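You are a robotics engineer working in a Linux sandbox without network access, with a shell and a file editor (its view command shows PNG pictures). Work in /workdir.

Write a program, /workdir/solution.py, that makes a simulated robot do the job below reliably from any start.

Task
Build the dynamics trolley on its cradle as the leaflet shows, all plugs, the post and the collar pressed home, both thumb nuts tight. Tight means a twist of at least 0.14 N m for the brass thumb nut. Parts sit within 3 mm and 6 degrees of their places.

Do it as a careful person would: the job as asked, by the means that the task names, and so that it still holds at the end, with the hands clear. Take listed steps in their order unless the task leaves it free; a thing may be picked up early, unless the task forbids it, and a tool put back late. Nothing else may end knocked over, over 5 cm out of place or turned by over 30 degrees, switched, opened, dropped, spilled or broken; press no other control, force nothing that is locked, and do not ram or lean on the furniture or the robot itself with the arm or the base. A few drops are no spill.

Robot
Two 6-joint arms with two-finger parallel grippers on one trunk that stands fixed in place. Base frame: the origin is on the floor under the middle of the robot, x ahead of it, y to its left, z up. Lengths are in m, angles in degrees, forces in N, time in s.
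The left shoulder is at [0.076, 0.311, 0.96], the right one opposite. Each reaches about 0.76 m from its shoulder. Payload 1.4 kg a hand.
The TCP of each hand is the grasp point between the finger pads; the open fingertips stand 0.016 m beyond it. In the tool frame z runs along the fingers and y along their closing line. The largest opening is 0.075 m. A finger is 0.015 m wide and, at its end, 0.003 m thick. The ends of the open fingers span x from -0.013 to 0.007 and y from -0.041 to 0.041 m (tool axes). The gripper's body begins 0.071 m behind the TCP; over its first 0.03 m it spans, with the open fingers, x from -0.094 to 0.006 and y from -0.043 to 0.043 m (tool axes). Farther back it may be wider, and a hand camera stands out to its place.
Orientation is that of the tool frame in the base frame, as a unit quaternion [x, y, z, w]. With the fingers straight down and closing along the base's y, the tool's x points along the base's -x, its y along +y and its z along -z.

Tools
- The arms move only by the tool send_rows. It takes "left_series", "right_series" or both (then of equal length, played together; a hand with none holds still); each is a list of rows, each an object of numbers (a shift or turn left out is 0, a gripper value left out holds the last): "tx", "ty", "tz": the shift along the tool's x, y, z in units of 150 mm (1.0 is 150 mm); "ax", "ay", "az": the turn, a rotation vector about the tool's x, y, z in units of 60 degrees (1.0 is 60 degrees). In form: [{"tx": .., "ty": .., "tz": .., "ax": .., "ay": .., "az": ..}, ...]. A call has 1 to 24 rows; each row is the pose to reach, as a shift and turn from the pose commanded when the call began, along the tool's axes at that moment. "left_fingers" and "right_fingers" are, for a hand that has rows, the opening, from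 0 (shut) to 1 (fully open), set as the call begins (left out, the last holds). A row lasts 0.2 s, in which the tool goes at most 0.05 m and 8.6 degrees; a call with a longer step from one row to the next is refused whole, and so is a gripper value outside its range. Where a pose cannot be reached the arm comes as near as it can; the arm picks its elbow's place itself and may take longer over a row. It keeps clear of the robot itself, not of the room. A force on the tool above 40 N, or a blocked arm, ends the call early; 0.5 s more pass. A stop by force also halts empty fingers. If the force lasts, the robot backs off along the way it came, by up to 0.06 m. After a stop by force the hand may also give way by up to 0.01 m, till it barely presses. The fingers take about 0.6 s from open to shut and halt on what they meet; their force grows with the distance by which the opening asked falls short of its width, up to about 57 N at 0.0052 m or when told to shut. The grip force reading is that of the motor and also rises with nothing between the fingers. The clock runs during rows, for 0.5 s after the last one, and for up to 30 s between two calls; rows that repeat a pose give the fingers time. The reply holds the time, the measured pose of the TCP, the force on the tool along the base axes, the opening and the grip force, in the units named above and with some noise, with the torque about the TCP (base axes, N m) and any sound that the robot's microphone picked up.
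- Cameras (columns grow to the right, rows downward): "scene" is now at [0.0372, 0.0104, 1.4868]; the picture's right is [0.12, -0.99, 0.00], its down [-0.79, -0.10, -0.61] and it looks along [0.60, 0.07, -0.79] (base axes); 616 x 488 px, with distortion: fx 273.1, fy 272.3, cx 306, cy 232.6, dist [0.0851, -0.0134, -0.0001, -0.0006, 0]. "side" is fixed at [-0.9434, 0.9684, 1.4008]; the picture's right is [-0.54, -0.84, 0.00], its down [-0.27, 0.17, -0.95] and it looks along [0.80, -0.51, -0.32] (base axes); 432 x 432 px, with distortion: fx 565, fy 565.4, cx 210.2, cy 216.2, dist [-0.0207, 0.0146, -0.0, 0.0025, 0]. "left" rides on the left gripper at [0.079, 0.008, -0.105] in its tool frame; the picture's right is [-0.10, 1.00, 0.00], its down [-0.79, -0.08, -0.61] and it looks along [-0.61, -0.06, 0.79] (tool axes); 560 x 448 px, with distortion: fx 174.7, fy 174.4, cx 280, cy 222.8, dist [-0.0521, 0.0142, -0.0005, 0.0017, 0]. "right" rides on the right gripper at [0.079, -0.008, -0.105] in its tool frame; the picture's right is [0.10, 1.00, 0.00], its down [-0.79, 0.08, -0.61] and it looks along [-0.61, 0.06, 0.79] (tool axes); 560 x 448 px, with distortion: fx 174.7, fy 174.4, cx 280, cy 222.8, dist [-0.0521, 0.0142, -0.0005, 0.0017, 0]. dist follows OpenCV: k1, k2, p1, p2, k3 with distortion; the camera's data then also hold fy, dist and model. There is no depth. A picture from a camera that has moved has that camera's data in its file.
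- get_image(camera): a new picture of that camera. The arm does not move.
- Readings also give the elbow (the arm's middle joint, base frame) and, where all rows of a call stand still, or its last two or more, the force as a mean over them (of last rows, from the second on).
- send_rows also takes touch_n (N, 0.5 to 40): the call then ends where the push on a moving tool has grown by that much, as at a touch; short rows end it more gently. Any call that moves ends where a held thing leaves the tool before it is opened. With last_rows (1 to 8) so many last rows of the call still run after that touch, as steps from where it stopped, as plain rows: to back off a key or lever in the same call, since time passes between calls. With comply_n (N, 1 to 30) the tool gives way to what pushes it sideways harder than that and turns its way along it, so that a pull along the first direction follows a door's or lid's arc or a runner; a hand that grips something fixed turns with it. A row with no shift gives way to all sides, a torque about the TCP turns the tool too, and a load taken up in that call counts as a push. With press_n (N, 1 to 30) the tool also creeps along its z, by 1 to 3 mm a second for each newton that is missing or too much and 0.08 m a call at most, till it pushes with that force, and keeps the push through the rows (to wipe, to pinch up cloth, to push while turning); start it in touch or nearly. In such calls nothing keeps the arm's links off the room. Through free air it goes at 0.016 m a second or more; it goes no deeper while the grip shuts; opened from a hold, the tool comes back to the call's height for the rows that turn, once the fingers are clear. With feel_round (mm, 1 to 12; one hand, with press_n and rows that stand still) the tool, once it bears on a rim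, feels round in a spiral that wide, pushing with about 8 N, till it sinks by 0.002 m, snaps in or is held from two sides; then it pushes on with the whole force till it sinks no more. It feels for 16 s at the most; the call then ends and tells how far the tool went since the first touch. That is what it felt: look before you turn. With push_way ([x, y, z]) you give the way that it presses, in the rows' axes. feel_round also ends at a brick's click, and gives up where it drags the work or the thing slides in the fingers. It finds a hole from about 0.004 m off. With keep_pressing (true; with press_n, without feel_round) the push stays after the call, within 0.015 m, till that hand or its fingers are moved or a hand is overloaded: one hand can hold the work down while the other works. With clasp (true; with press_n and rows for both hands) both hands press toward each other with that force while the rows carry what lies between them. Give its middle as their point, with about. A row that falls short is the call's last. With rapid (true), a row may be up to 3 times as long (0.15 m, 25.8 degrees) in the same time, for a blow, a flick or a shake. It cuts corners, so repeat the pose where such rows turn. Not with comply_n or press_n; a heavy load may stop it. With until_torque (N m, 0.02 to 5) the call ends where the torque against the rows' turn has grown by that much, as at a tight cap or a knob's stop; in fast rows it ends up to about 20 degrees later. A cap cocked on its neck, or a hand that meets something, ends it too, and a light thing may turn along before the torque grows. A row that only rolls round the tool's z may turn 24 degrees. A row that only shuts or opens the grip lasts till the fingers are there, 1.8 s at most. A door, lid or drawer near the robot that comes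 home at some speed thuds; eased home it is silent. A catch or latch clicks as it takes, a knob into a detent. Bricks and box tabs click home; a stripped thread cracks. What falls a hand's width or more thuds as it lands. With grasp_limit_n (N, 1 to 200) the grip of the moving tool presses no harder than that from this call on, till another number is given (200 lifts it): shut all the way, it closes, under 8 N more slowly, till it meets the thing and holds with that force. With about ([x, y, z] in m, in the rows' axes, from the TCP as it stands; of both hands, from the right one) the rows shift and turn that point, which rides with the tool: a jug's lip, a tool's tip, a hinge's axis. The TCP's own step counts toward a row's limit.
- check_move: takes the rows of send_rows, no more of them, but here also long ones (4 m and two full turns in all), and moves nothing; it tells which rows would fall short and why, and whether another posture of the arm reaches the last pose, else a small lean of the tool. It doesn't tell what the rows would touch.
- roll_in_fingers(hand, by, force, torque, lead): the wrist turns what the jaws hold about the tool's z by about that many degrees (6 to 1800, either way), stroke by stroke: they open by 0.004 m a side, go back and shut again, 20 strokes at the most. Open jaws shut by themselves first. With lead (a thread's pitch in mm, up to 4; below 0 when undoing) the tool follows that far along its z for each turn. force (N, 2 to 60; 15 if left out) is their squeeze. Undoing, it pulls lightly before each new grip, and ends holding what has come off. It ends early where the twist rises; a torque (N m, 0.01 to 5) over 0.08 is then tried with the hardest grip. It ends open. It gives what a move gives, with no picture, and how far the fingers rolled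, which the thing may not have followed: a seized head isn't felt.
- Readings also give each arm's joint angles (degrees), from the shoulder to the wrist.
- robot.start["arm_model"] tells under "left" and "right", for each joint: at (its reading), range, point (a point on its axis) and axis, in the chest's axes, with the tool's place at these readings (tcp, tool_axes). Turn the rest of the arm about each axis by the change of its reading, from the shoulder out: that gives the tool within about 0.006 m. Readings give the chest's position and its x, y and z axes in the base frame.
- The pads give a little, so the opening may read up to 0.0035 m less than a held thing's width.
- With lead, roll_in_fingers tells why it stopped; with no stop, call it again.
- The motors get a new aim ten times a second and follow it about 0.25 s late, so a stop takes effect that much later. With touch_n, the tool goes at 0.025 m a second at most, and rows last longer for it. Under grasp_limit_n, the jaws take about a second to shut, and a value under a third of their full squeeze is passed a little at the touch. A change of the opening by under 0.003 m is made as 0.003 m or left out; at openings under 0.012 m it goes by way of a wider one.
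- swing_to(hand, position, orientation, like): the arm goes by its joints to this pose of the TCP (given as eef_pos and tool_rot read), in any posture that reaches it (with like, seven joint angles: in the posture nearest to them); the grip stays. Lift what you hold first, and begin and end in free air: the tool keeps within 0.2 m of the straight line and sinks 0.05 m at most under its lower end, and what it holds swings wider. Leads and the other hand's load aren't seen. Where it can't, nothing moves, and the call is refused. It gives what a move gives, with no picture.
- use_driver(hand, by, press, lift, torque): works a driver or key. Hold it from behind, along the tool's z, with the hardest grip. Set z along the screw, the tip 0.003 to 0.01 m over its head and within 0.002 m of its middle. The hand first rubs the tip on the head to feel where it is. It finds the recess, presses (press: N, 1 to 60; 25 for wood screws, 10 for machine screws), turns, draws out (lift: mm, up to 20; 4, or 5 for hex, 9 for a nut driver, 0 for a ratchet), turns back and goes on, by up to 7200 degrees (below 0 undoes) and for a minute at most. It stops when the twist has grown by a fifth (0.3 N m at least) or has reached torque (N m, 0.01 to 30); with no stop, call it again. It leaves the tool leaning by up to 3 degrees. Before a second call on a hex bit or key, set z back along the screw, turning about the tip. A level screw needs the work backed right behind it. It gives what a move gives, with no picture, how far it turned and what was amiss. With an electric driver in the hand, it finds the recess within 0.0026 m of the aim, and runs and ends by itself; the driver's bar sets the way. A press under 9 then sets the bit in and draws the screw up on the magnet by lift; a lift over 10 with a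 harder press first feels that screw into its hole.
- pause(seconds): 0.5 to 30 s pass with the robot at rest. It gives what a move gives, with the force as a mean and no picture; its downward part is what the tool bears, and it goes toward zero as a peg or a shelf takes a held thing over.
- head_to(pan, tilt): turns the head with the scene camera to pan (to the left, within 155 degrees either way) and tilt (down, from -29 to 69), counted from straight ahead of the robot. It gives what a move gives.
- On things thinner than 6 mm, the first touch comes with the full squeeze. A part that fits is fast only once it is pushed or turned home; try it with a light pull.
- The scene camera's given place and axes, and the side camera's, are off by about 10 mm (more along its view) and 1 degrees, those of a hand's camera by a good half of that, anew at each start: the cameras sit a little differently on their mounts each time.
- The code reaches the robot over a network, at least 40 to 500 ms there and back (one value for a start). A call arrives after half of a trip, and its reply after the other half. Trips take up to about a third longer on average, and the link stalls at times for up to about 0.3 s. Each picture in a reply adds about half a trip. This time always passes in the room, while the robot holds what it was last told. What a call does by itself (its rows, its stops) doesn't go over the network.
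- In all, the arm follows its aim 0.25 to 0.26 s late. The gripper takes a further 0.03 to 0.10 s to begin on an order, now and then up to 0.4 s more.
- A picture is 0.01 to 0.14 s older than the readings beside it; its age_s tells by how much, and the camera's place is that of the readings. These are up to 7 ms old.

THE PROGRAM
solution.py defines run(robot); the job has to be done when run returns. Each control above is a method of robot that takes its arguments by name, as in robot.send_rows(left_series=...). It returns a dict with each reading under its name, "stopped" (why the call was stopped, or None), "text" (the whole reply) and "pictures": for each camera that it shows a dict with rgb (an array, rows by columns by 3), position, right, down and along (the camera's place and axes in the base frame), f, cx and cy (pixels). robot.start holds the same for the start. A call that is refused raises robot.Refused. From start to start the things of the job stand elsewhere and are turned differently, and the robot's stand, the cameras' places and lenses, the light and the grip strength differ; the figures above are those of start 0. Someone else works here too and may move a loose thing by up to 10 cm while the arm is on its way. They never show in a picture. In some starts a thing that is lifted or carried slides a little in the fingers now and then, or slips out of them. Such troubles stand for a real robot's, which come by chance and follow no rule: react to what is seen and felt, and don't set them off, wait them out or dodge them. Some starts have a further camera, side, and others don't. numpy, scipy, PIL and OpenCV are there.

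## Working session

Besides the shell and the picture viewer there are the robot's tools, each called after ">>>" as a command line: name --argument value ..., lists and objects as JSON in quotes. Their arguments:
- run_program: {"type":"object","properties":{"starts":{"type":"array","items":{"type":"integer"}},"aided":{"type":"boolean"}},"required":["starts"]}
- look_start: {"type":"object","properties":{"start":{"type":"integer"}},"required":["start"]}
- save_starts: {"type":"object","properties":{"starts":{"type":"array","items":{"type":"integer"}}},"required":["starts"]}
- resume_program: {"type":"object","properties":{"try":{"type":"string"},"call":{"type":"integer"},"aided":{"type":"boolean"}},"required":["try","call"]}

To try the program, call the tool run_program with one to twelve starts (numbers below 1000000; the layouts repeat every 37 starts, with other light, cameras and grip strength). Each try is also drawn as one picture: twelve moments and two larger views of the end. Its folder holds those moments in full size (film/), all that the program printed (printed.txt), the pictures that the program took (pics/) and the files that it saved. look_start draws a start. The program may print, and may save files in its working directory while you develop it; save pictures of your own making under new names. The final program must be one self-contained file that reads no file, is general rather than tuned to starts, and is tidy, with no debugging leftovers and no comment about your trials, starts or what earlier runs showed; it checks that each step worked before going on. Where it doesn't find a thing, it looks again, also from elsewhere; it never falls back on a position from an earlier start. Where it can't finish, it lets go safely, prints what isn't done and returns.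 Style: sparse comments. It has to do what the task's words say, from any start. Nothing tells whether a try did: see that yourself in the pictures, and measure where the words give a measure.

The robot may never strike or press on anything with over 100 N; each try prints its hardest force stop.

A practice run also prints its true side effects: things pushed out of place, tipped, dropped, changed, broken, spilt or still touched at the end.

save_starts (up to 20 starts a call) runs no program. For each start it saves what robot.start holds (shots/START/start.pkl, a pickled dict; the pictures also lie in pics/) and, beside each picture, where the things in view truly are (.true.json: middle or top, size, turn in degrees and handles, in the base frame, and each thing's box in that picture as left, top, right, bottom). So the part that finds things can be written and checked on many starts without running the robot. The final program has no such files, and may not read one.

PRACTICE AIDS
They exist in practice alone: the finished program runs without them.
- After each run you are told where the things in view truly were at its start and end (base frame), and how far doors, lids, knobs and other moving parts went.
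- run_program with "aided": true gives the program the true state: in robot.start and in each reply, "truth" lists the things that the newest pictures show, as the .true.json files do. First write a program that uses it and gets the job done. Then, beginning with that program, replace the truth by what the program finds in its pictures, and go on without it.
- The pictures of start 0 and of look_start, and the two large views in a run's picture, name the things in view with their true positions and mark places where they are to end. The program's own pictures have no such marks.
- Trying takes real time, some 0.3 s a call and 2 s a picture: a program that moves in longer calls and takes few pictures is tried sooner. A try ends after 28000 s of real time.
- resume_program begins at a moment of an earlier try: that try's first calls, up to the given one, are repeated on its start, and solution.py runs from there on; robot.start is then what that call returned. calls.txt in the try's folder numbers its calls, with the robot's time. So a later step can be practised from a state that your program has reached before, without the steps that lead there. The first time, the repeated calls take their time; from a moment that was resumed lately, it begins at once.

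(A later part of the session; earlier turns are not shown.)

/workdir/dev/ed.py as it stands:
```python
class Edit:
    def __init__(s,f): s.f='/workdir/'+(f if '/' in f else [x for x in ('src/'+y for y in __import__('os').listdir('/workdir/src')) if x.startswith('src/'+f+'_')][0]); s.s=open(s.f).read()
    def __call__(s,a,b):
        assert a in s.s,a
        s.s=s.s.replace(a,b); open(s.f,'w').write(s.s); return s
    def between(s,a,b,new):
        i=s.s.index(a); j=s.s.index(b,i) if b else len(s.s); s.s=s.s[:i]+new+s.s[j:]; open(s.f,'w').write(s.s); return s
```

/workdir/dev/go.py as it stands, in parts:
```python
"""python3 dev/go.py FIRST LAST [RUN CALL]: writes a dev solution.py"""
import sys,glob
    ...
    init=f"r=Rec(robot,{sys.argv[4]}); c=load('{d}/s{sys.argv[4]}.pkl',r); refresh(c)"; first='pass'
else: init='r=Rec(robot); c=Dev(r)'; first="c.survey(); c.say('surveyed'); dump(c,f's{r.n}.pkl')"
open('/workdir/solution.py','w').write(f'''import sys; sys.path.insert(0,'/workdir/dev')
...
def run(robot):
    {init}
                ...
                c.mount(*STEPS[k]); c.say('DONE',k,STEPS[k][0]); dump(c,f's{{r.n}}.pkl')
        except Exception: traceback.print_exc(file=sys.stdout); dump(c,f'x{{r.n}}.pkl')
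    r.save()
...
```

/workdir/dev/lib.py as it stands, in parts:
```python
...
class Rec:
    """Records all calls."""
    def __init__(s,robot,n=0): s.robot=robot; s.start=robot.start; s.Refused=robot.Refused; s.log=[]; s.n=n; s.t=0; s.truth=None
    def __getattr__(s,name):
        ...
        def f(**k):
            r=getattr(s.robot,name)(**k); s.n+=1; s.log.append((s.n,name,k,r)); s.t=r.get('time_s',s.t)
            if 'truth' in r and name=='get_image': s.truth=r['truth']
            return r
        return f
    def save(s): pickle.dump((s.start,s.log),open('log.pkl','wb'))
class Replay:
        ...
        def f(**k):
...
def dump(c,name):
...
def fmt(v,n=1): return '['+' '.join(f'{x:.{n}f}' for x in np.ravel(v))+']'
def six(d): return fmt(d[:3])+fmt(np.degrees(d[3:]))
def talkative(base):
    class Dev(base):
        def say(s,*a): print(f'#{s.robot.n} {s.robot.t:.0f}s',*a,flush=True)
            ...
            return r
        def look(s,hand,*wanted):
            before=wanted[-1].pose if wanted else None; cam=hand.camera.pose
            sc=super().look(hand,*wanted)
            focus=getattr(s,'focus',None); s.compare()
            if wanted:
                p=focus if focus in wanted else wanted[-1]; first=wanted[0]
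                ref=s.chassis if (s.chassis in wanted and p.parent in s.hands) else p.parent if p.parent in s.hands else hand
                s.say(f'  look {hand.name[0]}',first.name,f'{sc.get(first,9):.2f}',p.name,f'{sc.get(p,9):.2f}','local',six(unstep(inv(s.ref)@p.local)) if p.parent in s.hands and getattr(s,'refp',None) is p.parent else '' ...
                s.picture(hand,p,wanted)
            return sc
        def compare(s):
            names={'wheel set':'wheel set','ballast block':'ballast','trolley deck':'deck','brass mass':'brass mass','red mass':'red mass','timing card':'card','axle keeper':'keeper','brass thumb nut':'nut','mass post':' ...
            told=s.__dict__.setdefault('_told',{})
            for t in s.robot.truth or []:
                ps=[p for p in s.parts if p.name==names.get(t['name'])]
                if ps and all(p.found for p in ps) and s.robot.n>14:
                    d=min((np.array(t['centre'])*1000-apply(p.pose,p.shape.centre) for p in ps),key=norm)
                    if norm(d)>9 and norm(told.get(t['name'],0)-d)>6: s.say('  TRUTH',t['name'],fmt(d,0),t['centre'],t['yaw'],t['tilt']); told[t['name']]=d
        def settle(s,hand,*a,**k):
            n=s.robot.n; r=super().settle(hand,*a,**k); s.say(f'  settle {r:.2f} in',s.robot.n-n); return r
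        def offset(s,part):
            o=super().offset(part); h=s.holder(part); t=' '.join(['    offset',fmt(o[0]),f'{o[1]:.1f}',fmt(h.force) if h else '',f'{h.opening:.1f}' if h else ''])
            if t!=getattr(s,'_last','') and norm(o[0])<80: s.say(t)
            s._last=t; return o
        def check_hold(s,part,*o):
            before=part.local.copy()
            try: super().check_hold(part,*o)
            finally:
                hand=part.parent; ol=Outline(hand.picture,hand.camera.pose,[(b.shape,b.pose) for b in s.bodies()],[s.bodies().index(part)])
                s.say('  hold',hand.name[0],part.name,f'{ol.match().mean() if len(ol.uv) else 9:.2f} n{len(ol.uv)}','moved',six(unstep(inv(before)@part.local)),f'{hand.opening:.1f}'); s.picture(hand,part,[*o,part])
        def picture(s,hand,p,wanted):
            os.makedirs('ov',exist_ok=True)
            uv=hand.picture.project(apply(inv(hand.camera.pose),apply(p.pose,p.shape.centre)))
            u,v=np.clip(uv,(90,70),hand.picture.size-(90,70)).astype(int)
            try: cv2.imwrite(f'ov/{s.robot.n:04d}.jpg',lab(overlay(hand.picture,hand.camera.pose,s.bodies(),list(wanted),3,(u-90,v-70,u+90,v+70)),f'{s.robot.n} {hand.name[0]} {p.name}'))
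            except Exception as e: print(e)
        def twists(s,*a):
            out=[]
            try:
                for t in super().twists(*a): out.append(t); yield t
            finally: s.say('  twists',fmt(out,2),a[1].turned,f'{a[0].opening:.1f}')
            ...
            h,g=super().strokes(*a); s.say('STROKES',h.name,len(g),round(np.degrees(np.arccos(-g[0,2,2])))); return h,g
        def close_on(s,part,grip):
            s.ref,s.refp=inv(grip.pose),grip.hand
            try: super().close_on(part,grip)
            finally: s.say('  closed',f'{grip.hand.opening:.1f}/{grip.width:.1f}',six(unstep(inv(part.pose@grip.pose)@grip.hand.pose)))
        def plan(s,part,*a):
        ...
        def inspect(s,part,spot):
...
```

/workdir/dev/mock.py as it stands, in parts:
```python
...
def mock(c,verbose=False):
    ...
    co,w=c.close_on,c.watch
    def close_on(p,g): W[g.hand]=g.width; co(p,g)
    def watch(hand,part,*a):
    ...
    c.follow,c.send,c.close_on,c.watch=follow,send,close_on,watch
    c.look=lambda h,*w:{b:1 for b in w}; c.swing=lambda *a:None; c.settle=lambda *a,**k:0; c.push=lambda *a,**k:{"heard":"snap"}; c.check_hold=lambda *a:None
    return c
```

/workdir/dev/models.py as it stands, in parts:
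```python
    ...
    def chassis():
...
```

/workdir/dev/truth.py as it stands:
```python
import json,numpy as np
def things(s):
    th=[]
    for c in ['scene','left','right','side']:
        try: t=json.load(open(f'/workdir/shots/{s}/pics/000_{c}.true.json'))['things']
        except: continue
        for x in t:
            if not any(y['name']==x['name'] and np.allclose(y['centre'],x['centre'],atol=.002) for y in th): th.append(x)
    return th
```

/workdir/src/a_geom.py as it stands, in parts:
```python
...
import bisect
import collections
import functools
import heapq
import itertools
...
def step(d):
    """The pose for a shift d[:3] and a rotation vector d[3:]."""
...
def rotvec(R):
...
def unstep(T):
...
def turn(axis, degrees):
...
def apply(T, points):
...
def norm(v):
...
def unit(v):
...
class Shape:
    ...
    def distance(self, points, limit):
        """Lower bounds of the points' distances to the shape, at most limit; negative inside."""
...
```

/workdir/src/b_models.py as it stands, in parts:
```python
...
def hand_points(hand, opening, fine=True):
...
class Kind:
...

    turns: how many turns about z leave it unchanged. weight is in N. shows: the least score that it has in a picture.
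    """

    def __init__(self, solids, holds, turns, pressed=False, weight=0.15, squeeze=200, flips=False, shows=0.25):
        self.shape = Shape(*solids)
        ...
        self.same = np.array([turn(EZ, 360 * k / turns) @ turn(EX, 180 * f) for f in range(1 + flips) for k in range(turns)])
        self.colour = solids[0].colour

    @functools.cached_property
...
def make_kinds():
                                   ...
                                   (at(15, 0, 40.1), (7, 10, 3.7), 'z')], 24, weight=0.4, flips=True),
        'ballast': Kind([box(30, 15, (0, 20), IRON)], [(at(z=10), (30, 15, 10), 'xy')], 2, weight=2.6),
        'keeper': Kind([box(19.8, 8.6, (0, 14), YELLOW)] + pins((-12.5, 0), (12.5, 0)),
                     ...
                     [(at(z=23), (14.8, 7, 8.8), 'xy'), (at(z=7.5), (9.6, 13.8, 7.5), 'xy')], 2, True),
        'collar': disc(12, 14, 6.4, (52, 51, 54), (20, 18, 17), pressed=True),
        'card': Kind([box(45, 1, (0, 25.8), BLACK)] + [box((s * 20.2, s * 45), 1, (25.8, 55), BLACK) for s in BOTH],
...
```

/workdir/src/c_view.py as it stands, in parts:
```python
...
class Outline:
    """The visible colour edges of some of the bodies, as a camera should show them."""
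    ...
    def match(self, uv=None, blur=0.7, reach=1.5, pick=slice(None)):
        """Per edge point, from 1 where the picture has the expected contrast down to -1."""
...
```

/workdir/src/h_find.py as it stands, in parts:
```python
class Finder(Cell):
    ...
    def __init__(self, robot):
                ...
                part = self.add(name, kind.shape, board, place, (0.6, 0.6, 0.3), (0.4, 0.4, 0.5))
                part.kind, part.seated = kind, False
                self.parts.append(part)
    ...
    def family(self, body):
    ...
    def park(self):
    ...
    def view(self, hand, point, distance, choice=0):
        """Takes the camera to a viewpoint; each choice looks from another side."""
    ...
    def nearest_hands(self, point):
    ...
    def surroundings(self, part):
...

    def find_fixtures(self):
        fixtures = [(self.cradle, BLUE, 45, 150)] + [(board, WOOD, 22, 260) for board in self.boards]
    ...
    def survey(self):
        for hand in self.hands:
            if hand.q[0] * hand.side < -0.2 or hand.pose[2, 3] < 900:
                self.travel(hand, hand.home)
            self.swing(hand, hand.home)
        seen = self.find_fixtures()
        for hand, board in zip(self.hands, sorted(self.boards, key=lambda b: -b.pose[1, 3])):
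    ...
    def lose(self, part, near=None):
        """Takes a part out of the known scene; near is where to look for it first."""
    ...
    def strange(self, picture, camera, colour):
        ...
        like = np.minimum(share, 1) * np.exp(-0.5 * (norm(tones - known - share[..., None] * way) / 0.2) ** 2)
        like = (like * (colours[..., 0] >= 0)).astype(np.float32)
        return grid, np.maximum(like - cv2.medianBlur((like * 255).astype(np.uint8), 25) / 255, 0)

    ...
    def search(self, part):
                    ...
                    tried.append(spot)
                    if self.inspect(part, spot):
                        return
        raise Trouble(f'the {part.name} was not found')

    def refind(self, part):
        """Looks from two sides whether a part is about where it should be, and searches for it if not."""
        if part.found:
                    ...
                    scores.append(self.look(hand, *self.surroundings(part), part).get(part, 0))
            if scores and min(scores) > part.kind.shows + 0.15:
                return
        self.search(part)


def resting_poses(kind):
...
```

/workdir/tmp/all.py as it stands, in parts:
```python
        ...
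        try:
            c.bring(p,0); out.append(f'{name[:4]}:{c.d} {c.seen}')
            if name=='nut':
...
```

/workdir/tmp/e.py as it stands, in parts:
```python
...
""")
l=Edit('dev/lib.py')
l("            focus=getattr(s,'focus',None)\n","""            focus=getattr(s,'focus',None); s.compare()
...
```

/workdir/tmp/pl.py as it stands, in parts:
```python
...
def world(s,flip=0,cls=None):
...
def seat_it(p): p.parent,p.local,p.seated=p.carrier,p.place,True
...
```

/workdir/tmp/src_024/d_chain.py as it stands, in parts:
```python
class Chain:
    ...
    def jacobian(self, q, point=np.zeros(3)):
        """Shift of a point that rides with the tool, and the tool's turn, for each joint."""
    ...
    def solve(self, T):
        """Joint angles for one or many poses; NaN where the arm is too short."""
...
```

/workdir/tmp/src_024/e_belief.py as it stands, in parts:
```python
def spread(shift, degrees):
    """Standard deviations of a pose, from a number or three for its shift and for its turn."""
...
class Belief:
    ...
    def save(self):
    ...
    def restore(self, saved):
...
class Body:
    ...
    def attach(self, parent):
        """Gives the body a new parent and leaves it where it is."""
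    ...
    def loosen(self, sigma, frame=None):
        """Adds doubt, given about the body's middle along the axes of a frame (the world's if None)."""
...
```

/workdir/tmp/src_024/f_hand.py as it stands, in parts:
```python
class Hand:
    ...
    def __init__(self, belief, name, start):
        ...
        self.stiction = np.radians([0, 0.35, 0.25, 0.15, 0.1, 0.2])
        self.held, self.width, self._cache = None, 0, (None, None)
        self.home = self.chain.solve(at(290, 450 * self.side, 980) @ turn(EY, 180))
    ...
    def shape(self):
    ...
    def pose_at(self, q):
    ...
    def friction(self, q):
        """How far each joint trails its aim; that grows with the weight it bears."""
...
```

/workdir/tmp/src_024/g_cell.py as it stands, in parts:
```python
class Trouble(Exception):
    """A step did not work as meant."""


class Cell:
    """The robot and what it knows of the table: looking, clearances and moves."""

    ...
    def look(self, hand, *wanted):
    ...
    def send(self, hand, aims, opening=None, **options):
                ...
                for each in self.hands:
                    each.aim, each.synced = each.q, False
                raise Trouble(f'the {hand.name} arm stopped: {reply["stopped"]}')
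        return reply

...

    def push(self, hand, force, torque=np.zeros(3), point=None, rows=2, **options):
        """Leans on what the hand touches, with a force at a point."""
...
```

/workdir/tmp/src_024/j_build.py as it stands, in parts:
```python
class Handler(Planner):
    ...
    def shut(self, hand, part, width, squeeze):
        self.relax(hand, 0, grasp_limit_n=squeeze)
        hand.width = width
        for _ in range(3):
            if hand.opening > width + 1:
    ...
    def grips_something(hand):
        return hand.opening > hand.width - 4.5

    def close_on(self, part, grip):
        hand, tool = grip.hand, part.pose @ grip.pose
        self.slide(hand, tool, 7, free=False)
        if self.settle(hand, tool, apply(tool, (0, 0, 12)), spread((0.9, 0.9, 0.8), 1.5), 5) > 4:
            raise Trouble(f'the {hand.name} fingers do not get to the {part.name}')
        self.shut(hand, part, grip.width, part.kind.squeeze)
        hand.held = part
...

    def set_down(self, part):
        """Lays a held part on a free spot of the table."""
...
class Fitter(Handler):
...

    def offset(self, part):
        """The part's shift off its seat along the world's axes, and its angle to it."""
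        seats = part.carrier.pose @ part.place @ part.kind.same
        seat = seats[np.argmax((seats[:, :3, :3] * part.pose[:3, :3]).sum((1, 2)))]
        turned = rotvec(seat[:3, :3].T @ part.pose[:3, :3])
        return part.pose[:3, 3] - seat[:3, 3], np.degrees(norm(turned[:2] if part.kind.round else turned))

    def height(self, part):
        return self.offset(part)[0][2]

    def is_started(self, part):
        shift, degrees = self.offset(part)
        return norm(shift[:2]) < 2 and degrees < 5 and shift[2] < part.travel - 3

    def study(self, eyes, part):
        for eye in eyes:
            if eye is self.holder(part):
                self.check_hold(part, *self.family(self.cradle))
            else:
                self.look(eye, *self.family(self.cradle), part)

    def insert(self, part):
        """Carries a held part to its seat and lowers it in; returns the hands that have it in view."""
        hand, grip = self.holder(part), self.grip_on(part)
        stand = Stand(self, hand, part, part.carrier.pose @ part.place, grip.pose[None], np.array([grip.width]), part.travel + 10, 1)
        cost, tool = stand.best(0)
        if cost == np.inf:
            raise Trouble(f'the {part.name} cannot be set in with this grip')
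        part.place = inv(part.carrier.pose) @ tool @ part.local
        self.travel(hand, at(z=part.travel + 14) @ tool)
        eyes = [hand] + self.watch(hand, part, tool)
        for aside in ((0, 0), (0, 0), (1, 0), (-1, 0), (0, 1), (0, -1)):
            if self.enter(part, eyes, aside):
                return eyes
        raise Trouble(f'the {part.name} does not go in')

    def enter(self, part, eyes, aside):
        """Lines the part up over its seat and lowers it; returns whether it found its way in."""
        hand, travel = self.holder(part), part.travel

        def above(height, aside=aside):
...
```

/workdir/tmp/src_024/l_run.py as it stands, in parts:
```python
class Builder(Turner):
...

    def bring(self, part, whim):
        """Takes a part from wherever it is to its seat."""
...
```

```bash
cd /workdir && PYTHONPATH=dev python3 - <<'E'
from ed import Edit
g=Edit('g')
g('''                    each.aim, each.synced = each.q, False
''','''                    each.aim, each.synced = each.q, False
                hand.emptied = 'left the tool' in reply['stopped']
''')
g.between('    def push(',None,'''    def push_aim(self, hand, force, point):
        load = hand.jacobian(point)[:3].T @ force / hand.STIFFNESS
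        return hand.q + hand.bias + load + np.sign(load) * np.minimum(np.abs(load), hand.friction(hand.q))

    def push(self, hand, force, point):
        """Leans on what the hand touches, with a force at a point."""
        goal = self.push_aim(hand, force, point)
        count = int(np.degrees(np.abs(goal - hand.aim).max()) / 4) + 1
        self.send(hand, list(np.linspace(hand.aim, goal, count + 1)[1:]) + [goal])
''')
Edit('f')('self.held, self.width, self._cache = None, 0, (None, None)','self.held, self.width, self.emptied, self._cache = None, 0, False, (None, None)')

h=Edit('h')
h('''            if hand.q[0] * hand.side < -0.2 or hand.pose[2, 3] < 900:
                self.travel(hand, hand.home)
            self.swing(hand, hand.home)
''','''            self.swing(hand, hand.q)
        for hand in self.hands:
            self.travel(hand, hand.home)
''')
h('''    def find_fixtures(self):''','''    def showing(self, part, eyes):
        """How well a part's edges match the last pictures of some hands."""
        bodies, total, count = self.bodies(), 0, 0
        for eye in eyes:
            outline = Outline(eye.picture, eye.camera.pose, [(b.shape, b.pose) for b in bodies], [bodies.index(part)])
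            if len(outline.uv):
                share = min(len(outline.uv), 60)
                total, count = total + share * outline.match().mean(), count + share
        return total / (count + 5)

    def locate(self, part, eyes, guesses, frame=None):
        """Fits a part to those pictures from one guess after another, till it shows well. A guess is a place and its doubt."""
        before, best = self.belief.save(), (-np.inf, None, None)
        for n, (local, doubt) in enumerate(guesses):
            for order in itertools.permutations(eyes) if n else [eyes]:
                self.belief.restore(before)
                part.local = local
                part.loosen(doubt, frame)
                for eye in order:
                    self.belief.fit(eye.picture, eye.camera, self.bodies(), [part])
                score = self.showing(part, eyes)
                merit = score - (0.16 / len(eyes) + 0.02 * min(n, 4)) * (n > 0)
                if merit > best[0]:
                    best = merit, score, self.belief.save()
            if best[1] > (0.62 if n < 2 else 0.4):
                break
        self.belief.restore(best[2])
        return best[1]

    def find_fixtures(self):''')
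h('''        like = (like * (colours[..., 0] >= 0)).astype(np.float32)
''','''        over_table = self.table.shape.distance(apply(inv(self.table.pose), grid), 30) < 19
        like = (like * (colours[..., 0] >= 0) * over_table).astype(np.float32)
''')
h('min(scores) > part.kind.shows + 0.15','max(scores) > part.kind.shows + 0.2 and np.mean(scores) > part.kind.shows + 0.08')

j=Edit('j')
j('hand.width = width\n','hand.width, hand.emptied = width, False\n')
j('''        return hand.opening > hand.width - 4.5''','''        return hand.opening > hand.width - 4.5 and not (hand.emptied and hand.opening < 3)''')
j('''        hand, tool = grip.hand, part.pose @ grip.pose
        self.slide(hand, tool, 7, free=False)
''','''        hand, tool = grip.hand, part.pose @ grip.pose
        near = at(*hand.pose[:3, 3] - tool[:3, 3]) @ tool
        way = unit(near[:3, 3] - tool[:3, 3])
        self.slide(hand, tool, 7, free=False)
''') if 0 else None
j.between('    def close_on(','    def set_down(','''    def close_on(self, part, grip, way):
        """Lines the open fingers up short of a part, goes in along the way and shuts them."""
        hand, tool = grip.hand, part.pose @ grip.pose
        near = at(*way * ((hand.pose[:3, 3] - tool[:3, 3]) @ way)) @ tool
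        self.settle(hand, near, apply(near, (0, 0, 12)), spread((1.2, 1.2, 2.5), 1.5), 3)
        self.slide(hand, tool, 6, free=False)
        if self.settle(hand, tool, apply(tool, (0, 0, 12)), spread((0.9, 0.9, 0.8), 1.5), 4) > 4:
            raise Trouble(f'the {hand.name} fingers do not get to the {part.name}')
        self.shut(hand, part, grip.width, part.kind.squeeze)
        hand.held = part

    def approach(self, part, grip):
        """Brings the open fingers close to a part that stands still and makes sure that it is there; returns their way out."""
        hand = grip.hand
        opening, way = self.way_out(hand, part.pose @ grip.pose, grip.width)
        self.travel(hand, at(*way * 45) @ part.pose @ grip.pose, opening)
        first = self.look(hand, *self.surroundings(part), part).get(part, 0)
        if first >= part.kind.shows:
            self.slide(hand, at(*way * 18) @ part.pose @ grip.pose)
        if first < part.kind.shows or self.look(hand, *self.surroundings(part), part).get(part, 1) < part.kind.shows - 0.1:
            raise Trouble(f'the {part.name} is not where it was')
        return way

    def grasp(self, part, grip):
        self.close_on(part, grip, self.approach(part, grip))
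        part.loosen(spread((0.4, 0.4, 0.1), (0.3, 0.3, 1)))
        self.look(grip.hand, *self.surroundings(part), part)
        part.attach(grip.hand)
        part.loosen(spread(0.25, 0.7))
        self.slide(grip.hand, at(z=32) @ grip.hand.pose, 6, free=False)
        part.loosen(spread((0.5, 0.1, 0.5), (0.3, 1.5, 0.3)), grip.hand.pose)

    def study(self, eyes, part, *others):
        """Looks at a held part and at other things, and follows the part if it has slid in the fingers."""
        hand = self.holder(part)
        if not self.grips_something(hand):
            raise Trouble(f'the {part.name} slipped out')
        for eye in eyes:
            self.look(eye, *others)
        guesses = [(part.local, spread((shift, 0.1, shift), (0.2, 3 * shift, 0.2))) for shift in (0.15, 2, 5)]
        guesses += [(at(z=10) @ turn(EY, a) @ at(z=-10) @ part.local, guesses[2][1]) for a in (-25, 25, -50, 50)]
        if self.locate(part, eyes, guesses, hand.pose) < 0.15 and len(eyes) > 1 and hand.opening < 3:
            hand.emptied = True
            raise Trouble(f'the {part.name} does not show in the fingers')

    def hand_over(self, part, grip):
        giver, taker = self.holder(part), grip.hand
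        pose = self.meeting(part, self.grip_on(part), grip)
        if pose is None:
            raise Trouble(f'the hands cannot meet at the {part.name}')
        self.travel(giver, pose @ inv(part.local))
        self.travel(taker, part.pose @ grip.pose @ at(z=-45), max(grip.width + PLAY, 13))
        self.study([giver, taker], part)
        if self.hands_gap(self.grip_on(part), grip) < 1:
            raise Trouble(f'the {part.name} has slid in the fingers')
        self.slide(taker, part.pose @ grip.pose @ at(z=-22))
        self.study([giver, taker], part)
        self.close_on(part, grip, -taker.pose[:3, 2])
        part.loosen(spread(0.3, 1))
        self.look(giver, part)
        self.look(taker, part)
        part.attach(taker)
        self.back_off(giver)
        part.loosen(spread(0.3, 1))
        self.study([taker, giver], part)

''')
j.between('    def offset(',None,'''    def offset(self, part):
        """The part's shift off its seat along the world's axes, and its angle to it."""
        seats = part.carrier.pose @ part.place @ part.kind.same
        seat = seats[np.argmax((seats[:, :3, :3] * part.pose[:3, :3]).sum((1, 2)))]
        turned = rotvec(seat[:3, :3].T @ part.pose[:3, :3])
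        return part.pose[:3, 3] - seat[:3, 3], np.degrees(norm(turned[:2] if part.kind.round else turned))

    def height(self, part):
        return self.offset(part)[0][2]

    def is_started(self, part):
        shift, degrees = self.offset(part)
        return norm(shift[:2]) < 3 and degrees < 12 and shift[2] < part.travel - 3

    def insert(self, part):
        """Carries a held part to its seat and works it in; returns the hands that have it in view."""
        hand, grip = self.holder(part), self.grip_on(part)
        stand = Stand(self, hand, part, part.carrier.pose @ part.place, grip.pose[None], np.array([grip.width]), part.travel + 10, 1)
        cost, tool = stand.best(0)
        if cost == np.inf:
            raise Trouble(f'the {part.name} cannot be set in with this grip')
        part.place = inv(part.carrier.pose) @ tool @ part.local
        self.travel(hand, at(z=part.travel + 17) @ tool)
        eyes = [hand] + self.watch(hand, part, tool)
        for back, span in ((0, 2.5), (2.5, 5.5), (1.5, 3.5), (3.5, 7.5)):
            if self.enter(part, eyes, back, span) and self.push_home(part, eyes):
                return eyes
            self.relax(hand)
            if self.height(part) < part.travel - 5:
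                self.slide(hand, at(z=part.travel - self.height(part)) @ hand.pose, 4, free=False)
            self.sink(part, part.travel + 11)
            part.loosen(spread((0.5, 0.1, 0.5), (0.3, 2, 0.3)), hand.pose)
        raise Trouble(f'the {part.name} does not go in')

    def feelers(self, part):
        """Joint moves that take a held part 1 mm up, to the side and along, each of which can be made while it rests on something."""
        J, joints = self.holder(part).jacobian((part.carrier.pose @ part.place)[:3, 3]), np.eye(6)
        up = joints[1] / J[2, 1]
        along = max(((joints[j] - up * J[2, j]) * np.sign(J[2, j]) for j in (2, 3)),
                    key=lambda move: norm(J[:2] @ move) / (abs(move[1]) + 0.1))
        moves = np.array([up, joints[0] / norm(J[:2, 0]), along / norm(J[:2] @ along)])
        return moves, moves[1:] @ J[:2].T

    def sink(self, part, height):
        """Brings a held part to a height with the shoulder alone, which does not go astray at a touch."""
        hand = self.holder(part)
        change = self.feelers(part)[0][0] * (height - self.height(part))
        self.follow(hand, [hand.q + change / 2, hand.q + change], free=False)

    def enter(self, part, eyes, back, span):
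        """Lines the part up so far back of its seat, lowers it and feels along for the way in."""
        hand, travel, corner = self.holder(part), part.travel, part.kind.corner
        (up, _, _), (_, along) = self.feelers(part)
        shift, lean = np.r_[-back * along, travel], np.eye(4)
        if corner.any():
            # A block goes in with one corner low, which the walls then stop in the right place.
            seat = part.carrier.pose @ part.place
            ahead = np.r_[np.copysign(1, along @ seat[:2, :2]), 0]
            shift, span = np.r_[-2.2 * seat[:2, :3] @ ahead, travel], max(span, 6.5)
            lean = step(np.r_[0, 0, 0, np.cross(EZ, ahead * corner)])

        def ready(height):
            return hand.pose_at(hand.joints(at(*shift) @ part.carrier.pose @ part.place @ lean @ inv(part.local)) + height * up)

        self.study(eyes, part, *self.family(self.cradle))
        self.slide(hand, ready(7 + 2 * corner.any()), 5, free=False)
        self.study(eyes, part, *self.family(self.cradle))
        tool = ready(6 + 2 * corner.any())
        self.settle(hand, tool, (tool @ part.local)[:3, 3], spread((0.55, 0.55, 1.8), 1.0), 6)
        self.sink(part, travel - 5.5)
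        return self.has_entered(part) or self.feel_along(part, span) or self.has_entered(part)

    def has_entered(self, part):
        hand = self.holder(part)
        if self.height(part) > part.travel - 3.5:
            self.push(hand, -(6 if part.kind.pressed else 2.5) * EZ, part.pose[:3, 3])
            self.relax(hand)
        return self.height(part) < part.travel - 3.5

    def feel_along(self, part, span, strokes=8):
        """Draws the resting part from side to side and slowly along; returns whether it dropped in."""
        hand, (moves, ways) = self.holder(part), self.feelers(part)
        start, drag, lag = ways[1] @ self.offset(part)[0][:2], 3.0, 0.0
        for k in range(1, strokes + 1):
            way = (-1) ** k
            goal = np.array([2.8 * way, start + span * k / strokes])
            gap = goal - ways @ self.offset(part)[0][:2]
            change = np.array([-5, gap[0] + way * drag, max(gap[1] + lag, 0)]) @ moves
            self.send(hand, [hand.q + hand.bias + change + np.sign(change) * hand.friction(hand.q)] * 2)
            shift = self.offset(part)[0]
            if shift[2] < part.travel - 4.5:
                return True
            gap = goal - ways @ shift[:2]
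            drag, lag = np.clip(drag + 0.6 * way * gap[0], 0, 12), np.clip(lag + 0.6 * gap[1], -2, 8)
        return False

    def push_home(self, part, eyes):
        """Takes a part that has entered down to its seat; returns whether it may be let go."""
        hand = self.holder(part)
        if self.height(part) > 5.5 or not part.kind.pressed:
            self.slide(hand, at(z=-1) @ part.carrier.pose @ part.place @ inv(part.local), 4, free=False)
        if part.kind.pressed:
            self.press(hand, part, part.pose[:3, 3])
            if part.snapped:
                return True
        else:
            self.push(hand, -3 * EZ, part.pose[:3, 3])
            self.relax(hand)
            if self.height(part) < 2:
                return True
        part.loosen(spread((0.7, 0.2, 1.5), (0.5, 3, 0.5)), hand.pose)
        self.study(eyes, part, *self.family(self.cradle))
        return self.is_started(part) if part.kind.pressed else self.height(part) < 3

    def press(self, hand, part, point):
        """Pushes down on a part, ever harder, till it snaps home."""
        outward = unit((point - hand.chain.points[0]) * (1, 1, 0))
        for size in (11, 15, 19, 22, 25, 28):
            # The arm counts as blocked when its aim lies too deep; a push that leans outward needs less depth.
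            for force in (size * (slant * outward - EZ) for slant in (0, 0.12, 0.25)):
                depth = unstep(inv(hand.chain.pose(hand.q)) @ hand.chain.pose(self.push_aim(hand, force, point)))
                if norm(depth[:3]) < 215 and np.degrees(norm(depth[3:])) < 35:
                    break
            else:
                break
            self.push(hand, force, point)
            if part.snapped or norm(hand.force) > 33:
                break
        for size in (1.5, 0):
            self.push(hand, -size * EZ, point)

    def poke(self, part, choice):
        """Presses a part that stands in its seat home with the fingertips."""
        top = (part.carrier.pose @ part.place)[:3, 3] + part.kind.shape.high[:, 2].max() * EZ
        opening, options = part.kind.poke, []
        tips = np.array([(x, 0, 16) for x in (-4.7, 5.8)])
        leans = np.array([turn(EZ, yaw) @ turn(EY, 180 - lean) for yaw in range(0, 360, 15) for lean in range(-60, 61, 10)])
        ends = apply(leans, tips)
        lowest = np.where(np.abs(ends[:, :1, 2] - ends[:, 1:, 2]) < 1, ends.mean(1), ends[np.arange(len(ends)), ends[..., 2].argmin(1)])
        leans[:, :3, 3] = top - lowest
        for hand in self.hands:
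            room = np.minimum(hand.room(leans), hand.room(at(z=30) @ leans))
            tools, room = leans[room > 4], room[room > 4]
            if len(tools):
                gaps = self.gaps(tools, hand_points(hand.name, opening), 5, [part])
                costs = 2 * tools[:, 2, 2] - 0.03 * np.minimum(room, 20) - 0.2 * gaps + 0.002 * norm(top - hand.chain.points[0])
                costs += 0.1 * np.abs(hand.joints(tools)[:, 5]) + 0.5 * choice * self.belief.random.random(len(costs))
                options += [(cost, hand, T) for cost, T in zip(costs[gaps > 1.5], tools[gaps > 1.5])]
        if not options:
            raise Trouble(f'no fingertip gets at the {part.name}')
        _, hand, tool = min(options, key=lambda option: option[0])
        self.travel(hand, at(z=self.height(part) + 30) @ tool, 25)
        self.look(hand, *self.family(self.cradle))
        top_now = apply(part.pose, part.kind.shape.high[:, 2].max() * EZ)
        tool, point = at(*top_now - top) @ tool, apply(inv(tool), top)
        up = np.eye(6)[1] / hand.jacobian(top_now)[2, 1]
        ready = hand.pose_at(hand.joints(tool) + 6 * up)
        self.slide(hand, ready, 6, opening=opening)
        self.settle(hand, ready, apply(ready, point), spread((0.8, 0.8, 2), 2.5), 4)
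        self.follow(hand, [hand.q - 5 * up, hand.q - 10 * up], free=False)
        self.press(hand, part, apply(hand.pose, point))
        self.slide(hand, at(z=35) @ hand.pose, 8, free=False)
        self.relax(hand, 25)
        return hand

    def review(self, part, eyes):
        """Looks how a part has come to rest at its seat; returns how well it shows."""
        self.chassis.loosen(spread((0.3, 0.3, 0.05), (0.05, 0.05, 0.2)))
        for eye in eyes:
            self.look(eye, *self.surroundings(part))
        guesses = [(part.local, spread((0.7, 0.7, 1.5), 2)), (part.place, spread(0.5, 1)), (part.local, spread(4, 8))]
        return self.locate(part, eyes, guesses)

    def confirm(self, part, eyes):
        """Sees that a part which has been let go is home, and presses it again if it has not snapped."""
        pressed = part.kind.pressed
        score = self.review(part, eyes)
        for choice in range(2):
            if pressed and not part.snapped and self.is_started(part):
                eyes = [self.poke(part, choice)]
                score = self.review(part, eyes)
        shift, degrees = self.offset(part)
        astray = norm(shift[:2]) > 4 or shift[2] > (1.5 if pressed else 3) or degrees > 6
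        if not part.snapped and (astray and (pressed or score > 0.3) or pressed and score < part.kind.shows):
            raise Trouble(f'the {part.name} is not home')
        part.put(part.carrier, part.place, spread(0.4, 0.5))
        part.seated = True
''')
E
grep -n "snaps" src/*.py
```

```text
src/g_cell.py:15:        self.things, self.snaps = [], 0
src/g_cell.py:95:        self.snaps += 'snap' in (reply.get('heard') or '')
src/j_build.py:290:        """Pushes down on a part, ever harder, till it snaps home."""
```

```bash
cd /workdir && PYTHONPATH=dev python3 - <<'E'
from ed import Edit
g=Edit('g')
g("self.things, self.snaps = [], 0","self.things, self.current = [], None")
g("""        self.snaps += 'snap' in (reply.get('heard') or '')
""","""        if self.current and 'snap' in (reply.get('heard') or ''):
            self.current.snapped = True
""")
g('''    """A step did not work as meant."""
''','''    """A step did not work as meant."""


FAULTS = Trouble, ArithmeticError, ValueError, cv2.error
''')
b=Edit('b')
b('''shows: the least score that it has in a picture.
''','''shows: the least score that it has in a picture.
    corner: the slopes along x and y with which it is lowered. poke: the opening of fingers that press on its top.
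''')
b('''squeeze=200, flips=False, shows=0.25):''','''squeeze=200, flips=False, shows=0.25, corner=(0, 0), poke=0):''')
b('''        self.colour = solids[0].colour
''','''        self.colour, self.corner, self.poke = solids[0].colour, np.r_[corner, 0], poke
''')
b("2, weight=2.6),","2, weight=2.6, corner=(0.05, 0.1)),")
b("(20, 18, 17), pressed=True)","(20, 18, 17), pressed=True, poke=15)")
h=Edit('h')
h("part.kind, part.seated = kind, False","part.kind, part.seated, part.snapped, part.turned = kind, False, False, 0")
h('''                    if self.inspect(part, spot):
                        return
''','''                    if self.inspect(part, spot):
                        return self.nearest_hands(spot)[0]
''')
h('''+ 0.08:
                return
        self.search(part)''','''+ 0.08:
                return hand
        return self.search(part)''')
h("and searches for it if not.","and searches for it if not; returns the hand that looked.")
j=Edit('j')
j('''    def insert(self, part):''','''    def is_home(self, part):
        shift, degrees = self.offset(part)
        return norm(shift[:2]) < 4 and degrees < 6 and shift[2] < (1.5 if part.kind.pressed else 3)

    def release(self, part):
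        hand = self.holder(part)
        part.attach(part.carrier)
        self.let_go(hand)

    def insert(self, part):''')
j.between('    def confirm(',None,'''    def confirm(self, part, eyes):
        """Sees that a part which has been let go is home, and presses it again if it has not snapped."""
        score = 1 if part.snapped else self.review(part, eyes)
        for choice in range(2):
            if part.kind.pressed and not part.snapped and self.is_started(part):
                hand = self.poke(part, choice)
                score = 1 if part.snapped else self.review(part, [hand])
        if part.kind.pressed:
            home = part.snapped or self.is_home(part) and score > part.kind.shows
        else:
            home = self.is_home(part) or score < 0.3
        if not home:
            raise Trouble(f'the {part.name} is not home')
        part.put(part.carrier, part.place, spread(0.4, 0.5))
        part.seated = True
''')
l=Edit('l')
l.between('    def bring(',None,'''    def bring(self, part, attempt):
        """Takes a part from wherever it is to its seat; returns the hands that have it in view."""
        whim, grips = 0.5 * attempt, None
        if self.holder(part):
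            if attempt % 3 != 2:
                _, grips = self.plan(part, self.grip_on(part), whim)
            if grips is None:
                self.set_down(part)
        if part.snapped:
            return []
        if grips is None:
            if attempt or not part.found:
                eye = self.refind(part)
                if self.is_home(part) or part.kind.pressed and self.is_started(part) and attempt < 3:
                    return [eye]
            _, grips = self.plan(part, None, whim)
            if grips is None:
                raise Trouble(f'no grip brings the {part.name} to its place')
            self.grasp(part, grips[0])
        for grip in grips[1:]:
            self.hand_over(part, grip)
        eyes = self.insert(part)
        self.release(part)
        return eyes

    def withdraw(self):
        """Gets both hands into free air, whatever they were doing."""
        for hand in self.hands:
            self.relax(hand)
            if not hand.synced:
                with contextlib.suppress(Trouble):
                    self.swing(hand, hand.q + hand.bias)
            if hand.held and hand.held.parent is hand and not self.grips_something(hand):
                self.lose(hand.held, hand.pose[:3, 3])
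            if hand.held and hand.held.parent is not hand:
                hand.held = None
        for hand in sorted(self.hands, key=lambda hand: hand.held is not None):
            other, part = self.other(hand), hand.held
            if not part and other.held and norm(hand.pose[:3, 3] - other.pose[:3, 3]) < 150:
                self.back_off(hand)
            elif part and (part.snapped or part.kind.pressed and self.is_started(part)):
                self.release(part)
            elif self.clearance(hand, [hand.q], 10)[0] < 10:
                if part:
                    self.slide(hand, at(z=part.travel + 10) @ hand.pose, 6, free=False)
                else:
                    self.let_go(hand)

    def persist(self, what, action):
        """Calls an action with the number of the attempt till it works."""
        for attempt in range(self.ATTEMPTS):
            try:
                if attempt:
                    self.withdraw()
                return action(attempt)
            except FAULTS as trouble:
                print(f'{what.capitalize()}, attempt {attempt + 1}: {trouble}.')
        raise Trouble(f'{what} failed')

    def mount(self, name, carrier, place, travel):
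        part = self.current = min((p for p in self.parts if p.name == name and not p.seated), key=lambda p: not p.found)
        part.carrier, part.place, part.travel = next(b for b in self.things if b.name == carrier), place, travel

        def fit(attempt):
            eyes = self.bring(part, attempt) if not part.seated else []
            if not part.seated:
                self.confirm(part, eyes)
            for eye in eyes[1:]:
                self.travel(eye, eye.home)

        self.persist(f'fitting the {name}', fit)
        if name == 'nut':
            self.persist('tightening the nut', lambda attempt: self.tighten(part))

    def build(self):
        self.persist('looking round', lambda attempt: self.survey())
        while self.todo:
            self.mount(*self.todo[0])
            del self.todo[0]
        self.persist('parking the hands', lambda attempt: self.park())

    def give_up(self):
        """Lays down what is held and takes the hands away, as far as that can be done."""
        def lay_down():
            for part in filter(self.holder, self.parts):
                self.set_down(part)

        for action in (self.withdraw, lay_down, self.park):
            try:
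                action()
            except FAULTS as trouble:
                print(f'While clearing away: {trouble}.')


def run(robot):
    builder = Builder(robot)
    try:
        builder.build()
    except Trouble as trouble:
        builder.give_up()
        print(f'Stopped: {trouble}. Not done:', ', '.join(name for name, *_ in builder.todo) or 'parking the hands')
    else:
        print('The trolley is built.')
''')
Edit('a')('import collections\n','import collections\nimport contextlib\n')
# dev logging
d=Edit('dev/lib.py')
d.between("        def look(s,hand,*wanted):","        def compare(s):",'''        def look(s,hand,*wanted):
            sc=super().look(hand,*wanted); s.compare()
            if wanted:
                p=s.current if s.current in wanted else None; first=wanted[0]
                if p or not (s.current and s.holder(s.current)): s.say(f'  look {hand.name[0]}',first.name,f'{sc.get(first,9):.2f}',*([p.name,f'{sc.get(p,9):.2f}'] if p else []))
                s.picture(hand,p or s.current or first,wanted)
            return sc
        def true(s,part,ref=None):
            ts=[t for t in s.robot.last_truth or [] if NAMES.get(t['name'])==part.name]
            if not ts: return 'T?'
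            t=min(ts,key=lambda t:norm(np.array(t['centre'])*1000-part.middle))
            return 'T'+fmt(np.array(t['centre'])*1000-(part.middle if ref is None else ref))+f"/{t['tilt']}"
        def state(s,part):
            o=s.offset(part); h=s.holder(part)
            return fmt(o[0])+f'{o[1]:.0f} '+s.true(part,apply(part.carrier.pose@part.place,part.shape.centre))+(' F'+fmt(h.force,0) if h else '')
        def locate(s,part,eyes,*a):
            before=part.local.copy(); t=time.time(); r=super().locate(part,eyes,*a)
            s.say('  locate',''.join(e.name[0] for e in eyes),f'{r:.2f}','moved',six(unstep(inv(before)@part.local)),s.true(part),f'{time.time()-t:.0f}s' if time.time()-t>4 else '')
            for e in eyes: s.picture(e,part,list(dict.fromkeys(s.family(s.cradle)+[part])),e.pn)
            return r
        def take_picture(s,hand):
            r=super().take_picture(hand)
            if hand: hand.pn=s.robot.n
            return r
        def sink(s,part,h):
            if h<part.travel: s.say('  ready',s.state(part))
            super().sink(part,h); s.say('  sunk',s.state(part))
        def has_entered(s,part):
            n=s.robot.n; r=super().has_entered(part)
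            if s.robot.n>n: s.say('  pushed',r,s.state(part))
            return r
        def feel_along(s,part,*a):
            n=s.robot.n; r=super().feel_along(part,*a); s.say('  felt',r,s.robot.n-n,s.state(part)); return r
        def enter(s,part,eyes,*a):
            r=super().enter(part,eyes,*a); s.say('ENTER',part.name,a,r,'lean',round(np.degrees(np.arccos(-eyes[0].pose[2,2]))),len(eyes)); return r
        def push(s,hand,force,point):
            super().push(hand,force,point)
            if norm(force)>8: s.say('  press',fmt(force,0),s.state(s.current),fmt(hand.force,0))
        def push_home(s,part,eyes):
            r=super().push_home(part,eyes); s.say('HOME',part.name,r,part.snapped,s.state(part)); return r
        def review(s,part,eyes):
            r=super().review(part,eyes); s.say('REVIEW',part.name,f'{r:.2f}',s.state(part)); return r
        def poke(s,part,*a):
            s.say('POKE',part.name); return super().poke(part,*a)
        def follow(s,hand,path,*a,**k):
            try: super().follow(hand,path,*a,**k)
            except Trouble: s.say('FOLLOW',fmt(np.degrees(path[-1])),fmt(np.degrees(hand.q-path[-1]))); raise
        def persist(s,what,action):
            def act(attempt):
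                try: return action(attempt)
                except Exception as e:
                    s.say('TROUBLE',type(e).__name__,e,'<'.join(f.name+str(f.lineno) for f in traceback.extract_tb(e.__traceback__)[::-1] if 'lib.py' not in f.filename)); raise
            return super().persist(what,act)
''')
d.between("            names={'wheel","            told=","")
d("names.get(t['name'])]","NAMES.get(t['name'])]")
d("def talkative(base):","NAMES={'wheel set':'wheel set','ballast block':'ballast','trolley deck':'deck','brass mass':'brass mass','red mass':'red mass','timing card':'card','axle keeper':'keeper','brass thumb nut':'nut','mass post':'post','grip collar':'collar','card clip':'clip','red buffer':'buffer','tow hitch':'tow eye'}\ndef talkative(base):")
d.between("        def offset(s,part):","        def picture(","")
d("def picture(s,hand,p,wanted):","def picture(s,hand,p,wanted,n=None):\n            n=n or s.robot.n")
d("f'ov/{s.robot.n:04d}.jpg'","f'ov/{n:04d}.jpg'")("f'{s.robot.n} {hand.name[0]} {p.name}'","f'{n} {hand.name[0]} {p.name}'")
d("def close_on(s,part,grip):\n            s.ref,s.refp=inv(grip.pose),grip.hand\n            try: super().close_on(part,grip)","def close_on(s,part,grip,*a):\n            try: super().close_on(part,grip,*a)")
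d("if 'truth' in r and name=='get_image': s.truth=r['truth']","if 'truth' in r: s.last_truth=r['truth']\n            if 'truth' in r and name=='get_image': s.truth=r['truth']")
d("s.t=0; s.truth=None","s.t=0; s.truth=s.last_truth=None")
d("def settle(s,hand,*a,**k):\n            n=s.robot.n; r=super().settle(hand,*a,**k); s.say(f'  settle {r:.2f} in',s.robot.n-n); return r","def settle(s,hand,*a,**k):\n            n=s.robot.n; r=super().settle(hand,*a,**k)\n            if r>1: s.say(f'  settle {r:.2f} in',s.robot.n-n)\n            return r")
d("    def save(s): pickle.dump((s.start,s.log),open('log.pkl','wb'))","    def save(s): pickle.dump((s.start,s.log),open('log.pkl','wb'))")
go=Edit('dev/go.py')
go("c.survey(); c.say","c.persist('survey',lambda a:c.survey()); c.say")
go("        except Exception: traceback","            c.park()\n        except Exception: traceback")
m=Edit('dev/mock.py')
m("def close_on(p,g): W[g.hand]=g.width; co(p,g)","def close_on(p,g,w): W[g.hand]=g.width; co(p,g,w)")
m('c.push=lambda *a,**k:{"heard":"snap"}; c.check_hold=lambda *a:None','c.push=lambda *a,**k:None; c.study=lambda *a:None; c.review=lambda *a:1; c.has_entered=lambda p:True')
a=Edit('tmp/all.py')
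a("c.bring(p,0); out","c.current=p; e=c.bring(p,0)\n            if p.kind.pressed: p.local=at(z=3)@p.place; c.poke(p,0)\n            seat_it(p); [c.travel(x,x.home) for x in e[1:]]; out")
E
df -h /workdir | tail -1; du -sh runs; python3 tmp/all.py 0 7 & python3 tmp/all.py 0 2; wait
```

```text
/dev/vda        252G  5.6G   76G   7% /
3.7G	runs
2 [590  50] whee:15L45 119mm97d | whee:5L10 184mm65d(5s) | ball:30Lx30 !!the left arm cannot reach@insert209<enter249 | keep:40Lx40 151mm51d | keep:20Lx20 177mm54d | tow :10RxLxRxLx20 173mm54d | buff:30Rx30 253mm83d | deck:40Lx40 176mm35d | nut:30L30 131mm50d l9@50 | nut:40R40 127mm63d r9@60 | post:40R40 127mm93d | bras:40L40 136mm67d | bras:40R40 139mm87d | red :40R40 136mm86d | clip:40RyLy40 !!the left arm cannot reach@release196<let_go25 | coll:40R40 126mm96d | card:NONE !!no grip brings the card to its place@ 69
7 [440  50] whee:5L5 145mm100d | whee:0L0 135mm71d | ball:0Lx0 185mm48d | keep:40RxLy10 177mm96d | keep:50RzLy0 177mm96d | tow :40Ry40 120mm125d | buff:0Ry0 137mm99d | deck:0Ly0 260mm93d | nut:0L0 185mm66d l11@0 | nut:0R0 123mm45d l11@10 | post:20R20 150mm105d | bras:20R20 122mm111d | bras:20R20 113mm113d | red :20R20 140mm120d | clip:40Rx40 127mm67d | coll:20R20 118mm104d | card:30Ry30 127mm97d 73
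```

```bash
cd /workdir && python3 - <<'E'
import sys; sys.path.insert(0,'/workdir/tmp')
from pl import *
c=world(2)
for h in c.hands: print(np.degrees(h.chain.limits).round(), h.chain.points.round(), h.chain.tool.round(1))
E
```

```text
[[-148.  173.]
 [ -88.  118.]
 [   2.  175.]
 [ -88.   88.]
 [   2.  178.]
 [-118.  118.]] [[  60.  300.  919.]
 [  80.  300.  960.]
 [  80.  300. 1224.]
 [ 325.  300. 1284.]
 [ 399.  300. 1324.]
 [ 434.  300. 1284.]] [[   0.    -0.     1.   565.3]
 [  -0.     1.     0.   300.1]
 [  -1.    -0.     0.  1240.1]
 [   0.     0.     0.     1. ]]
[[-148.  173.]
 [ -88.  118.]
 [   2.  175.]
 [ -88.   88.]
 [   2.  178.]
 [-118.  118.]] [[  60. -300.  919.]
 [  80. -300.  960.]
 [  80. -300. 1224.]
 [ 325. -300. 1284.]
 [ 399. -300. 1324.]
 [ 434. -300. 1284.]] [[   0.    -0.     1.   565.3]
 [   0.     1.     0.  -300. ]
 [  -1.     0.     0.  1240.1]
 [   0.     0.     0.     1. ]]
```

```bash
cd /workdir && grep -rhiE "short|reach" runs/*/log.txt runs/*/printed.txt | grep -v "cannot reach" | sed -E 's/[0-9.]+/N/g' | cut -c1-260 | sort | uniq -c | sort -rn | head -8
```

```text
(no output)
```

```bash
cd /workdir && PYTHONPATH=dev python3 - <<'E'
from ed import Edit
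d=Edit('d')
d.between('    def room(',None,'''    def room(self, q, ease=0):
        """Degrees left to the nearest joint limit or awkward posture; ease lets the posture be so much more awkward."""
        low = np.maximum(self.limits[:, 0], np.radians(np.array([-100, -60, 22, -90, 15, -180]) - ease))
        high = np.minimum(self.limits[:, 1], np.radians(np.array([100, 110, 160, 90, 165, 180]) + ease))
        return np.nan_to_num(np.degrees(np.minimum(q - low, high - q).min(-1)), nan=-99.0)
''')
f=Edit('f')
f('''    def room(self, T):
        q = self.chain.solve(inv(self.base) @ T)
        return np.minimum(self.chain.room(q - self.error), np.nan_to_num(np.degrees(q[..., 2]) - 22, nan=-99.0))''','''    def room(self, T, ease=0):
        q = self.chain.solve(inv(self.base) @ T)
        return np.minimum(self.chain.room(q - self.error, ease), np.nan_to_num(np.degrees(q[..., 2]) - 22 + ease, nan=-99.0))''')
g=Edit('g')
g("hand.chain.room(path[1:]).min() > -4","hand.chain.room(path, EASE).min() > min(hand.chain.room(path[0], EASE), 0) - 0.5")
g('''        if hand.room(T) < -3:
            raise Trouble(f'the {hand.name} arm cannot reach')
        count''','''        count''')
g("if hand.room(tools).min() < -3:","if hand.room(tools, EASE).min() < -0.5:")
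g("if hand.chain.room(goal) < -4:","if hand.chain.room(goal, EASE) < 0:")
g('''    def line(self, hand, T, pace=12.0, start=None):
        """Joint angles along a straight move of the tool."""
        start = hand.pose if start is None else start
        count''','''    def slide(self, hand, T, pace=12.0, **options):
        """Moves the tool in a straight line."""
        start = hand.pose
        count''')
g('''        return list(hand.joints(tools))

    def slide(self, hand, T, pace=12.0, **options):
        self.follow(hand, self.line(hand, T, pace), **options)
''','''        self.follow(hand, list(hand.joints(tools)), **options)
''')
g("FAULTS = Trouble, ArithmeticError, ValueError, cv2.error\n","FAULTS = Trouble, ArithmeticError, ValueError, cv2.error\nEASE = 12\n")
j=Edit('j')
j('''        options = []
        for play, share in itertools.product((PLAY, PLAY + 4, PLAY + 10), (1, 0.5, 0)):
            opening, way = min(max(width + play, 13), 75), unit(share * EZ - (1 - share) * tool[:3, 2])
''','''        options, back = [], -tool[:3, 2]
        inward = unit((hand.chain.points[0] - tool[:3, 3]) * (1, 1, 0))
        for play, way in itertools.product((PLAY, PLAY + 4, PLAY + 10), unit(np.array([EZ, EZ + back, back, back + 0.6 * inward]))):
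            opening = min(max(width + play, 13), 75)
''')
j('''                depth = unstep(inv(hand.chain.pose(hand.q)) @ hand.chain.pose(self.push_aim(hand, force, point)))
                if norm(depth[:3]) < 215 and np.degrees(norm(depth[3:])) < 35:
''','''                aim = self.push_aim(hand, force, point)
                depth = unstep(inv(hand.chain.pose(hand.q)) @ hand.chain.pose(aim))
                if norm(depth[:3]) < 215 and np.degrees(norm(depth[3:])) < 35 and hand.chain.room(aim, 17) > 1:
''')
j("for slant in (0, 0.12, 0.25)):","for slant in (0, 0.12, 0.25, -0.15)):")
j("part.travel + 10, 1)\n        cost, tool","part.travel + 10, 1, True)\n        cost, tool")
i=Edit('i')
i("lift, strain):\n","lift, strain, rocked=False):\n")
i('''        lean = np.degrees(np.arccos(np.clip(-self.tools''','''        for x, y in itertools.product(BOTH, BOTH) if rocked and part.kind.corner.any() else ():
            room = np.minimum(room, hand.room(self.lifts[-1] @ pose @ part.kind.rocked(x, y) @ inv(pose) @ self.tools) + 3)
        lean = np.degrees(np.arccos(np.clip(-self.tools''')
i("part.travel + 10, strain) for","part.travel + 10, strain, True) for")
b=Edit('b')
b('''    @functools.cached_property
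''','''    def rocked(self, x, y):
        """The turn that takes the corner on those sides down."""
        return step(np.r_[0, 0, 0, np.cross(EZ, self.corner * (x, y, 0))])

    @functools.cached_property
''')
j('''            ahead = np.r_[np.copysign(1, along @ seat[:2, :2]), 0]
            shift, span = np.r_[-2.2 * seat[:2, :3] @ ahead, travel], max(span, 6.5)
            lean = step(np.r_[0, 0, 0, np.cross(EZ, ahead * corner)])
''','''            ahead = np.copysign(1, along @ seat[:2, :2])
            shift, span, lean = np.r_[-2.2 * seat[:2, :2] @ ahead, travel], max(span, 6.5), part.kind.rocked(*ahead)
''')
E
grep -n "self.line\|\.line(" src/*.py; python3 tmp/all.py 0 2 & python3 tmp/all.py 0 30; wait
```

```text
2 [590  50] whee:15L45 119mm97d | whee:5L10 184mm65d(5s) | ball:40Lx40 185mm56d | keep:40Lx40 151mm51d | keep:20Lx20 177mm54d | tow :10RxLxRxLx20 173mm54d | buff:30Rx30 253mm83d | deck:40Lx40 176mm35d | nut:30L30 131mm50d l9@50 | nut:40R40 127mm63d r9@60 | post:40R40 127mm93d | bras:40L40 136mm67d | bras:40R40 139mm87d | red :40R40 136mm86d | clip:40RyLy40 123mm71d | coll:40R40 126mm96d | card:NONE !!no grip brings the card to its place@ 77
30 [590 100] whee:20L35 151mm104d | whee:0L0 184mm64d(5s) | ball:NONE !!no grip brings the ballast to its place@ | keep:40Lx40 145mm33d | keep:10LzRzLx20 177mm56d | tow :10RxLxRxLx20 173mm56d | buff:30Rx30 176mm55d | deck:40Lx40 176mm39d | nut:30L30 131mm53d l9@30 | nut:40L40 131mm72d l8@40 | post:50R50 131mm78d | bras:40L40 152mm96d | bras:50L50 113mm57d | red :50R50 136mm79d | clip:60Lx60 181mm49d | coll:50L50 126mm93d | card:NONE !!no grip brings the card to its place@ 81
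```

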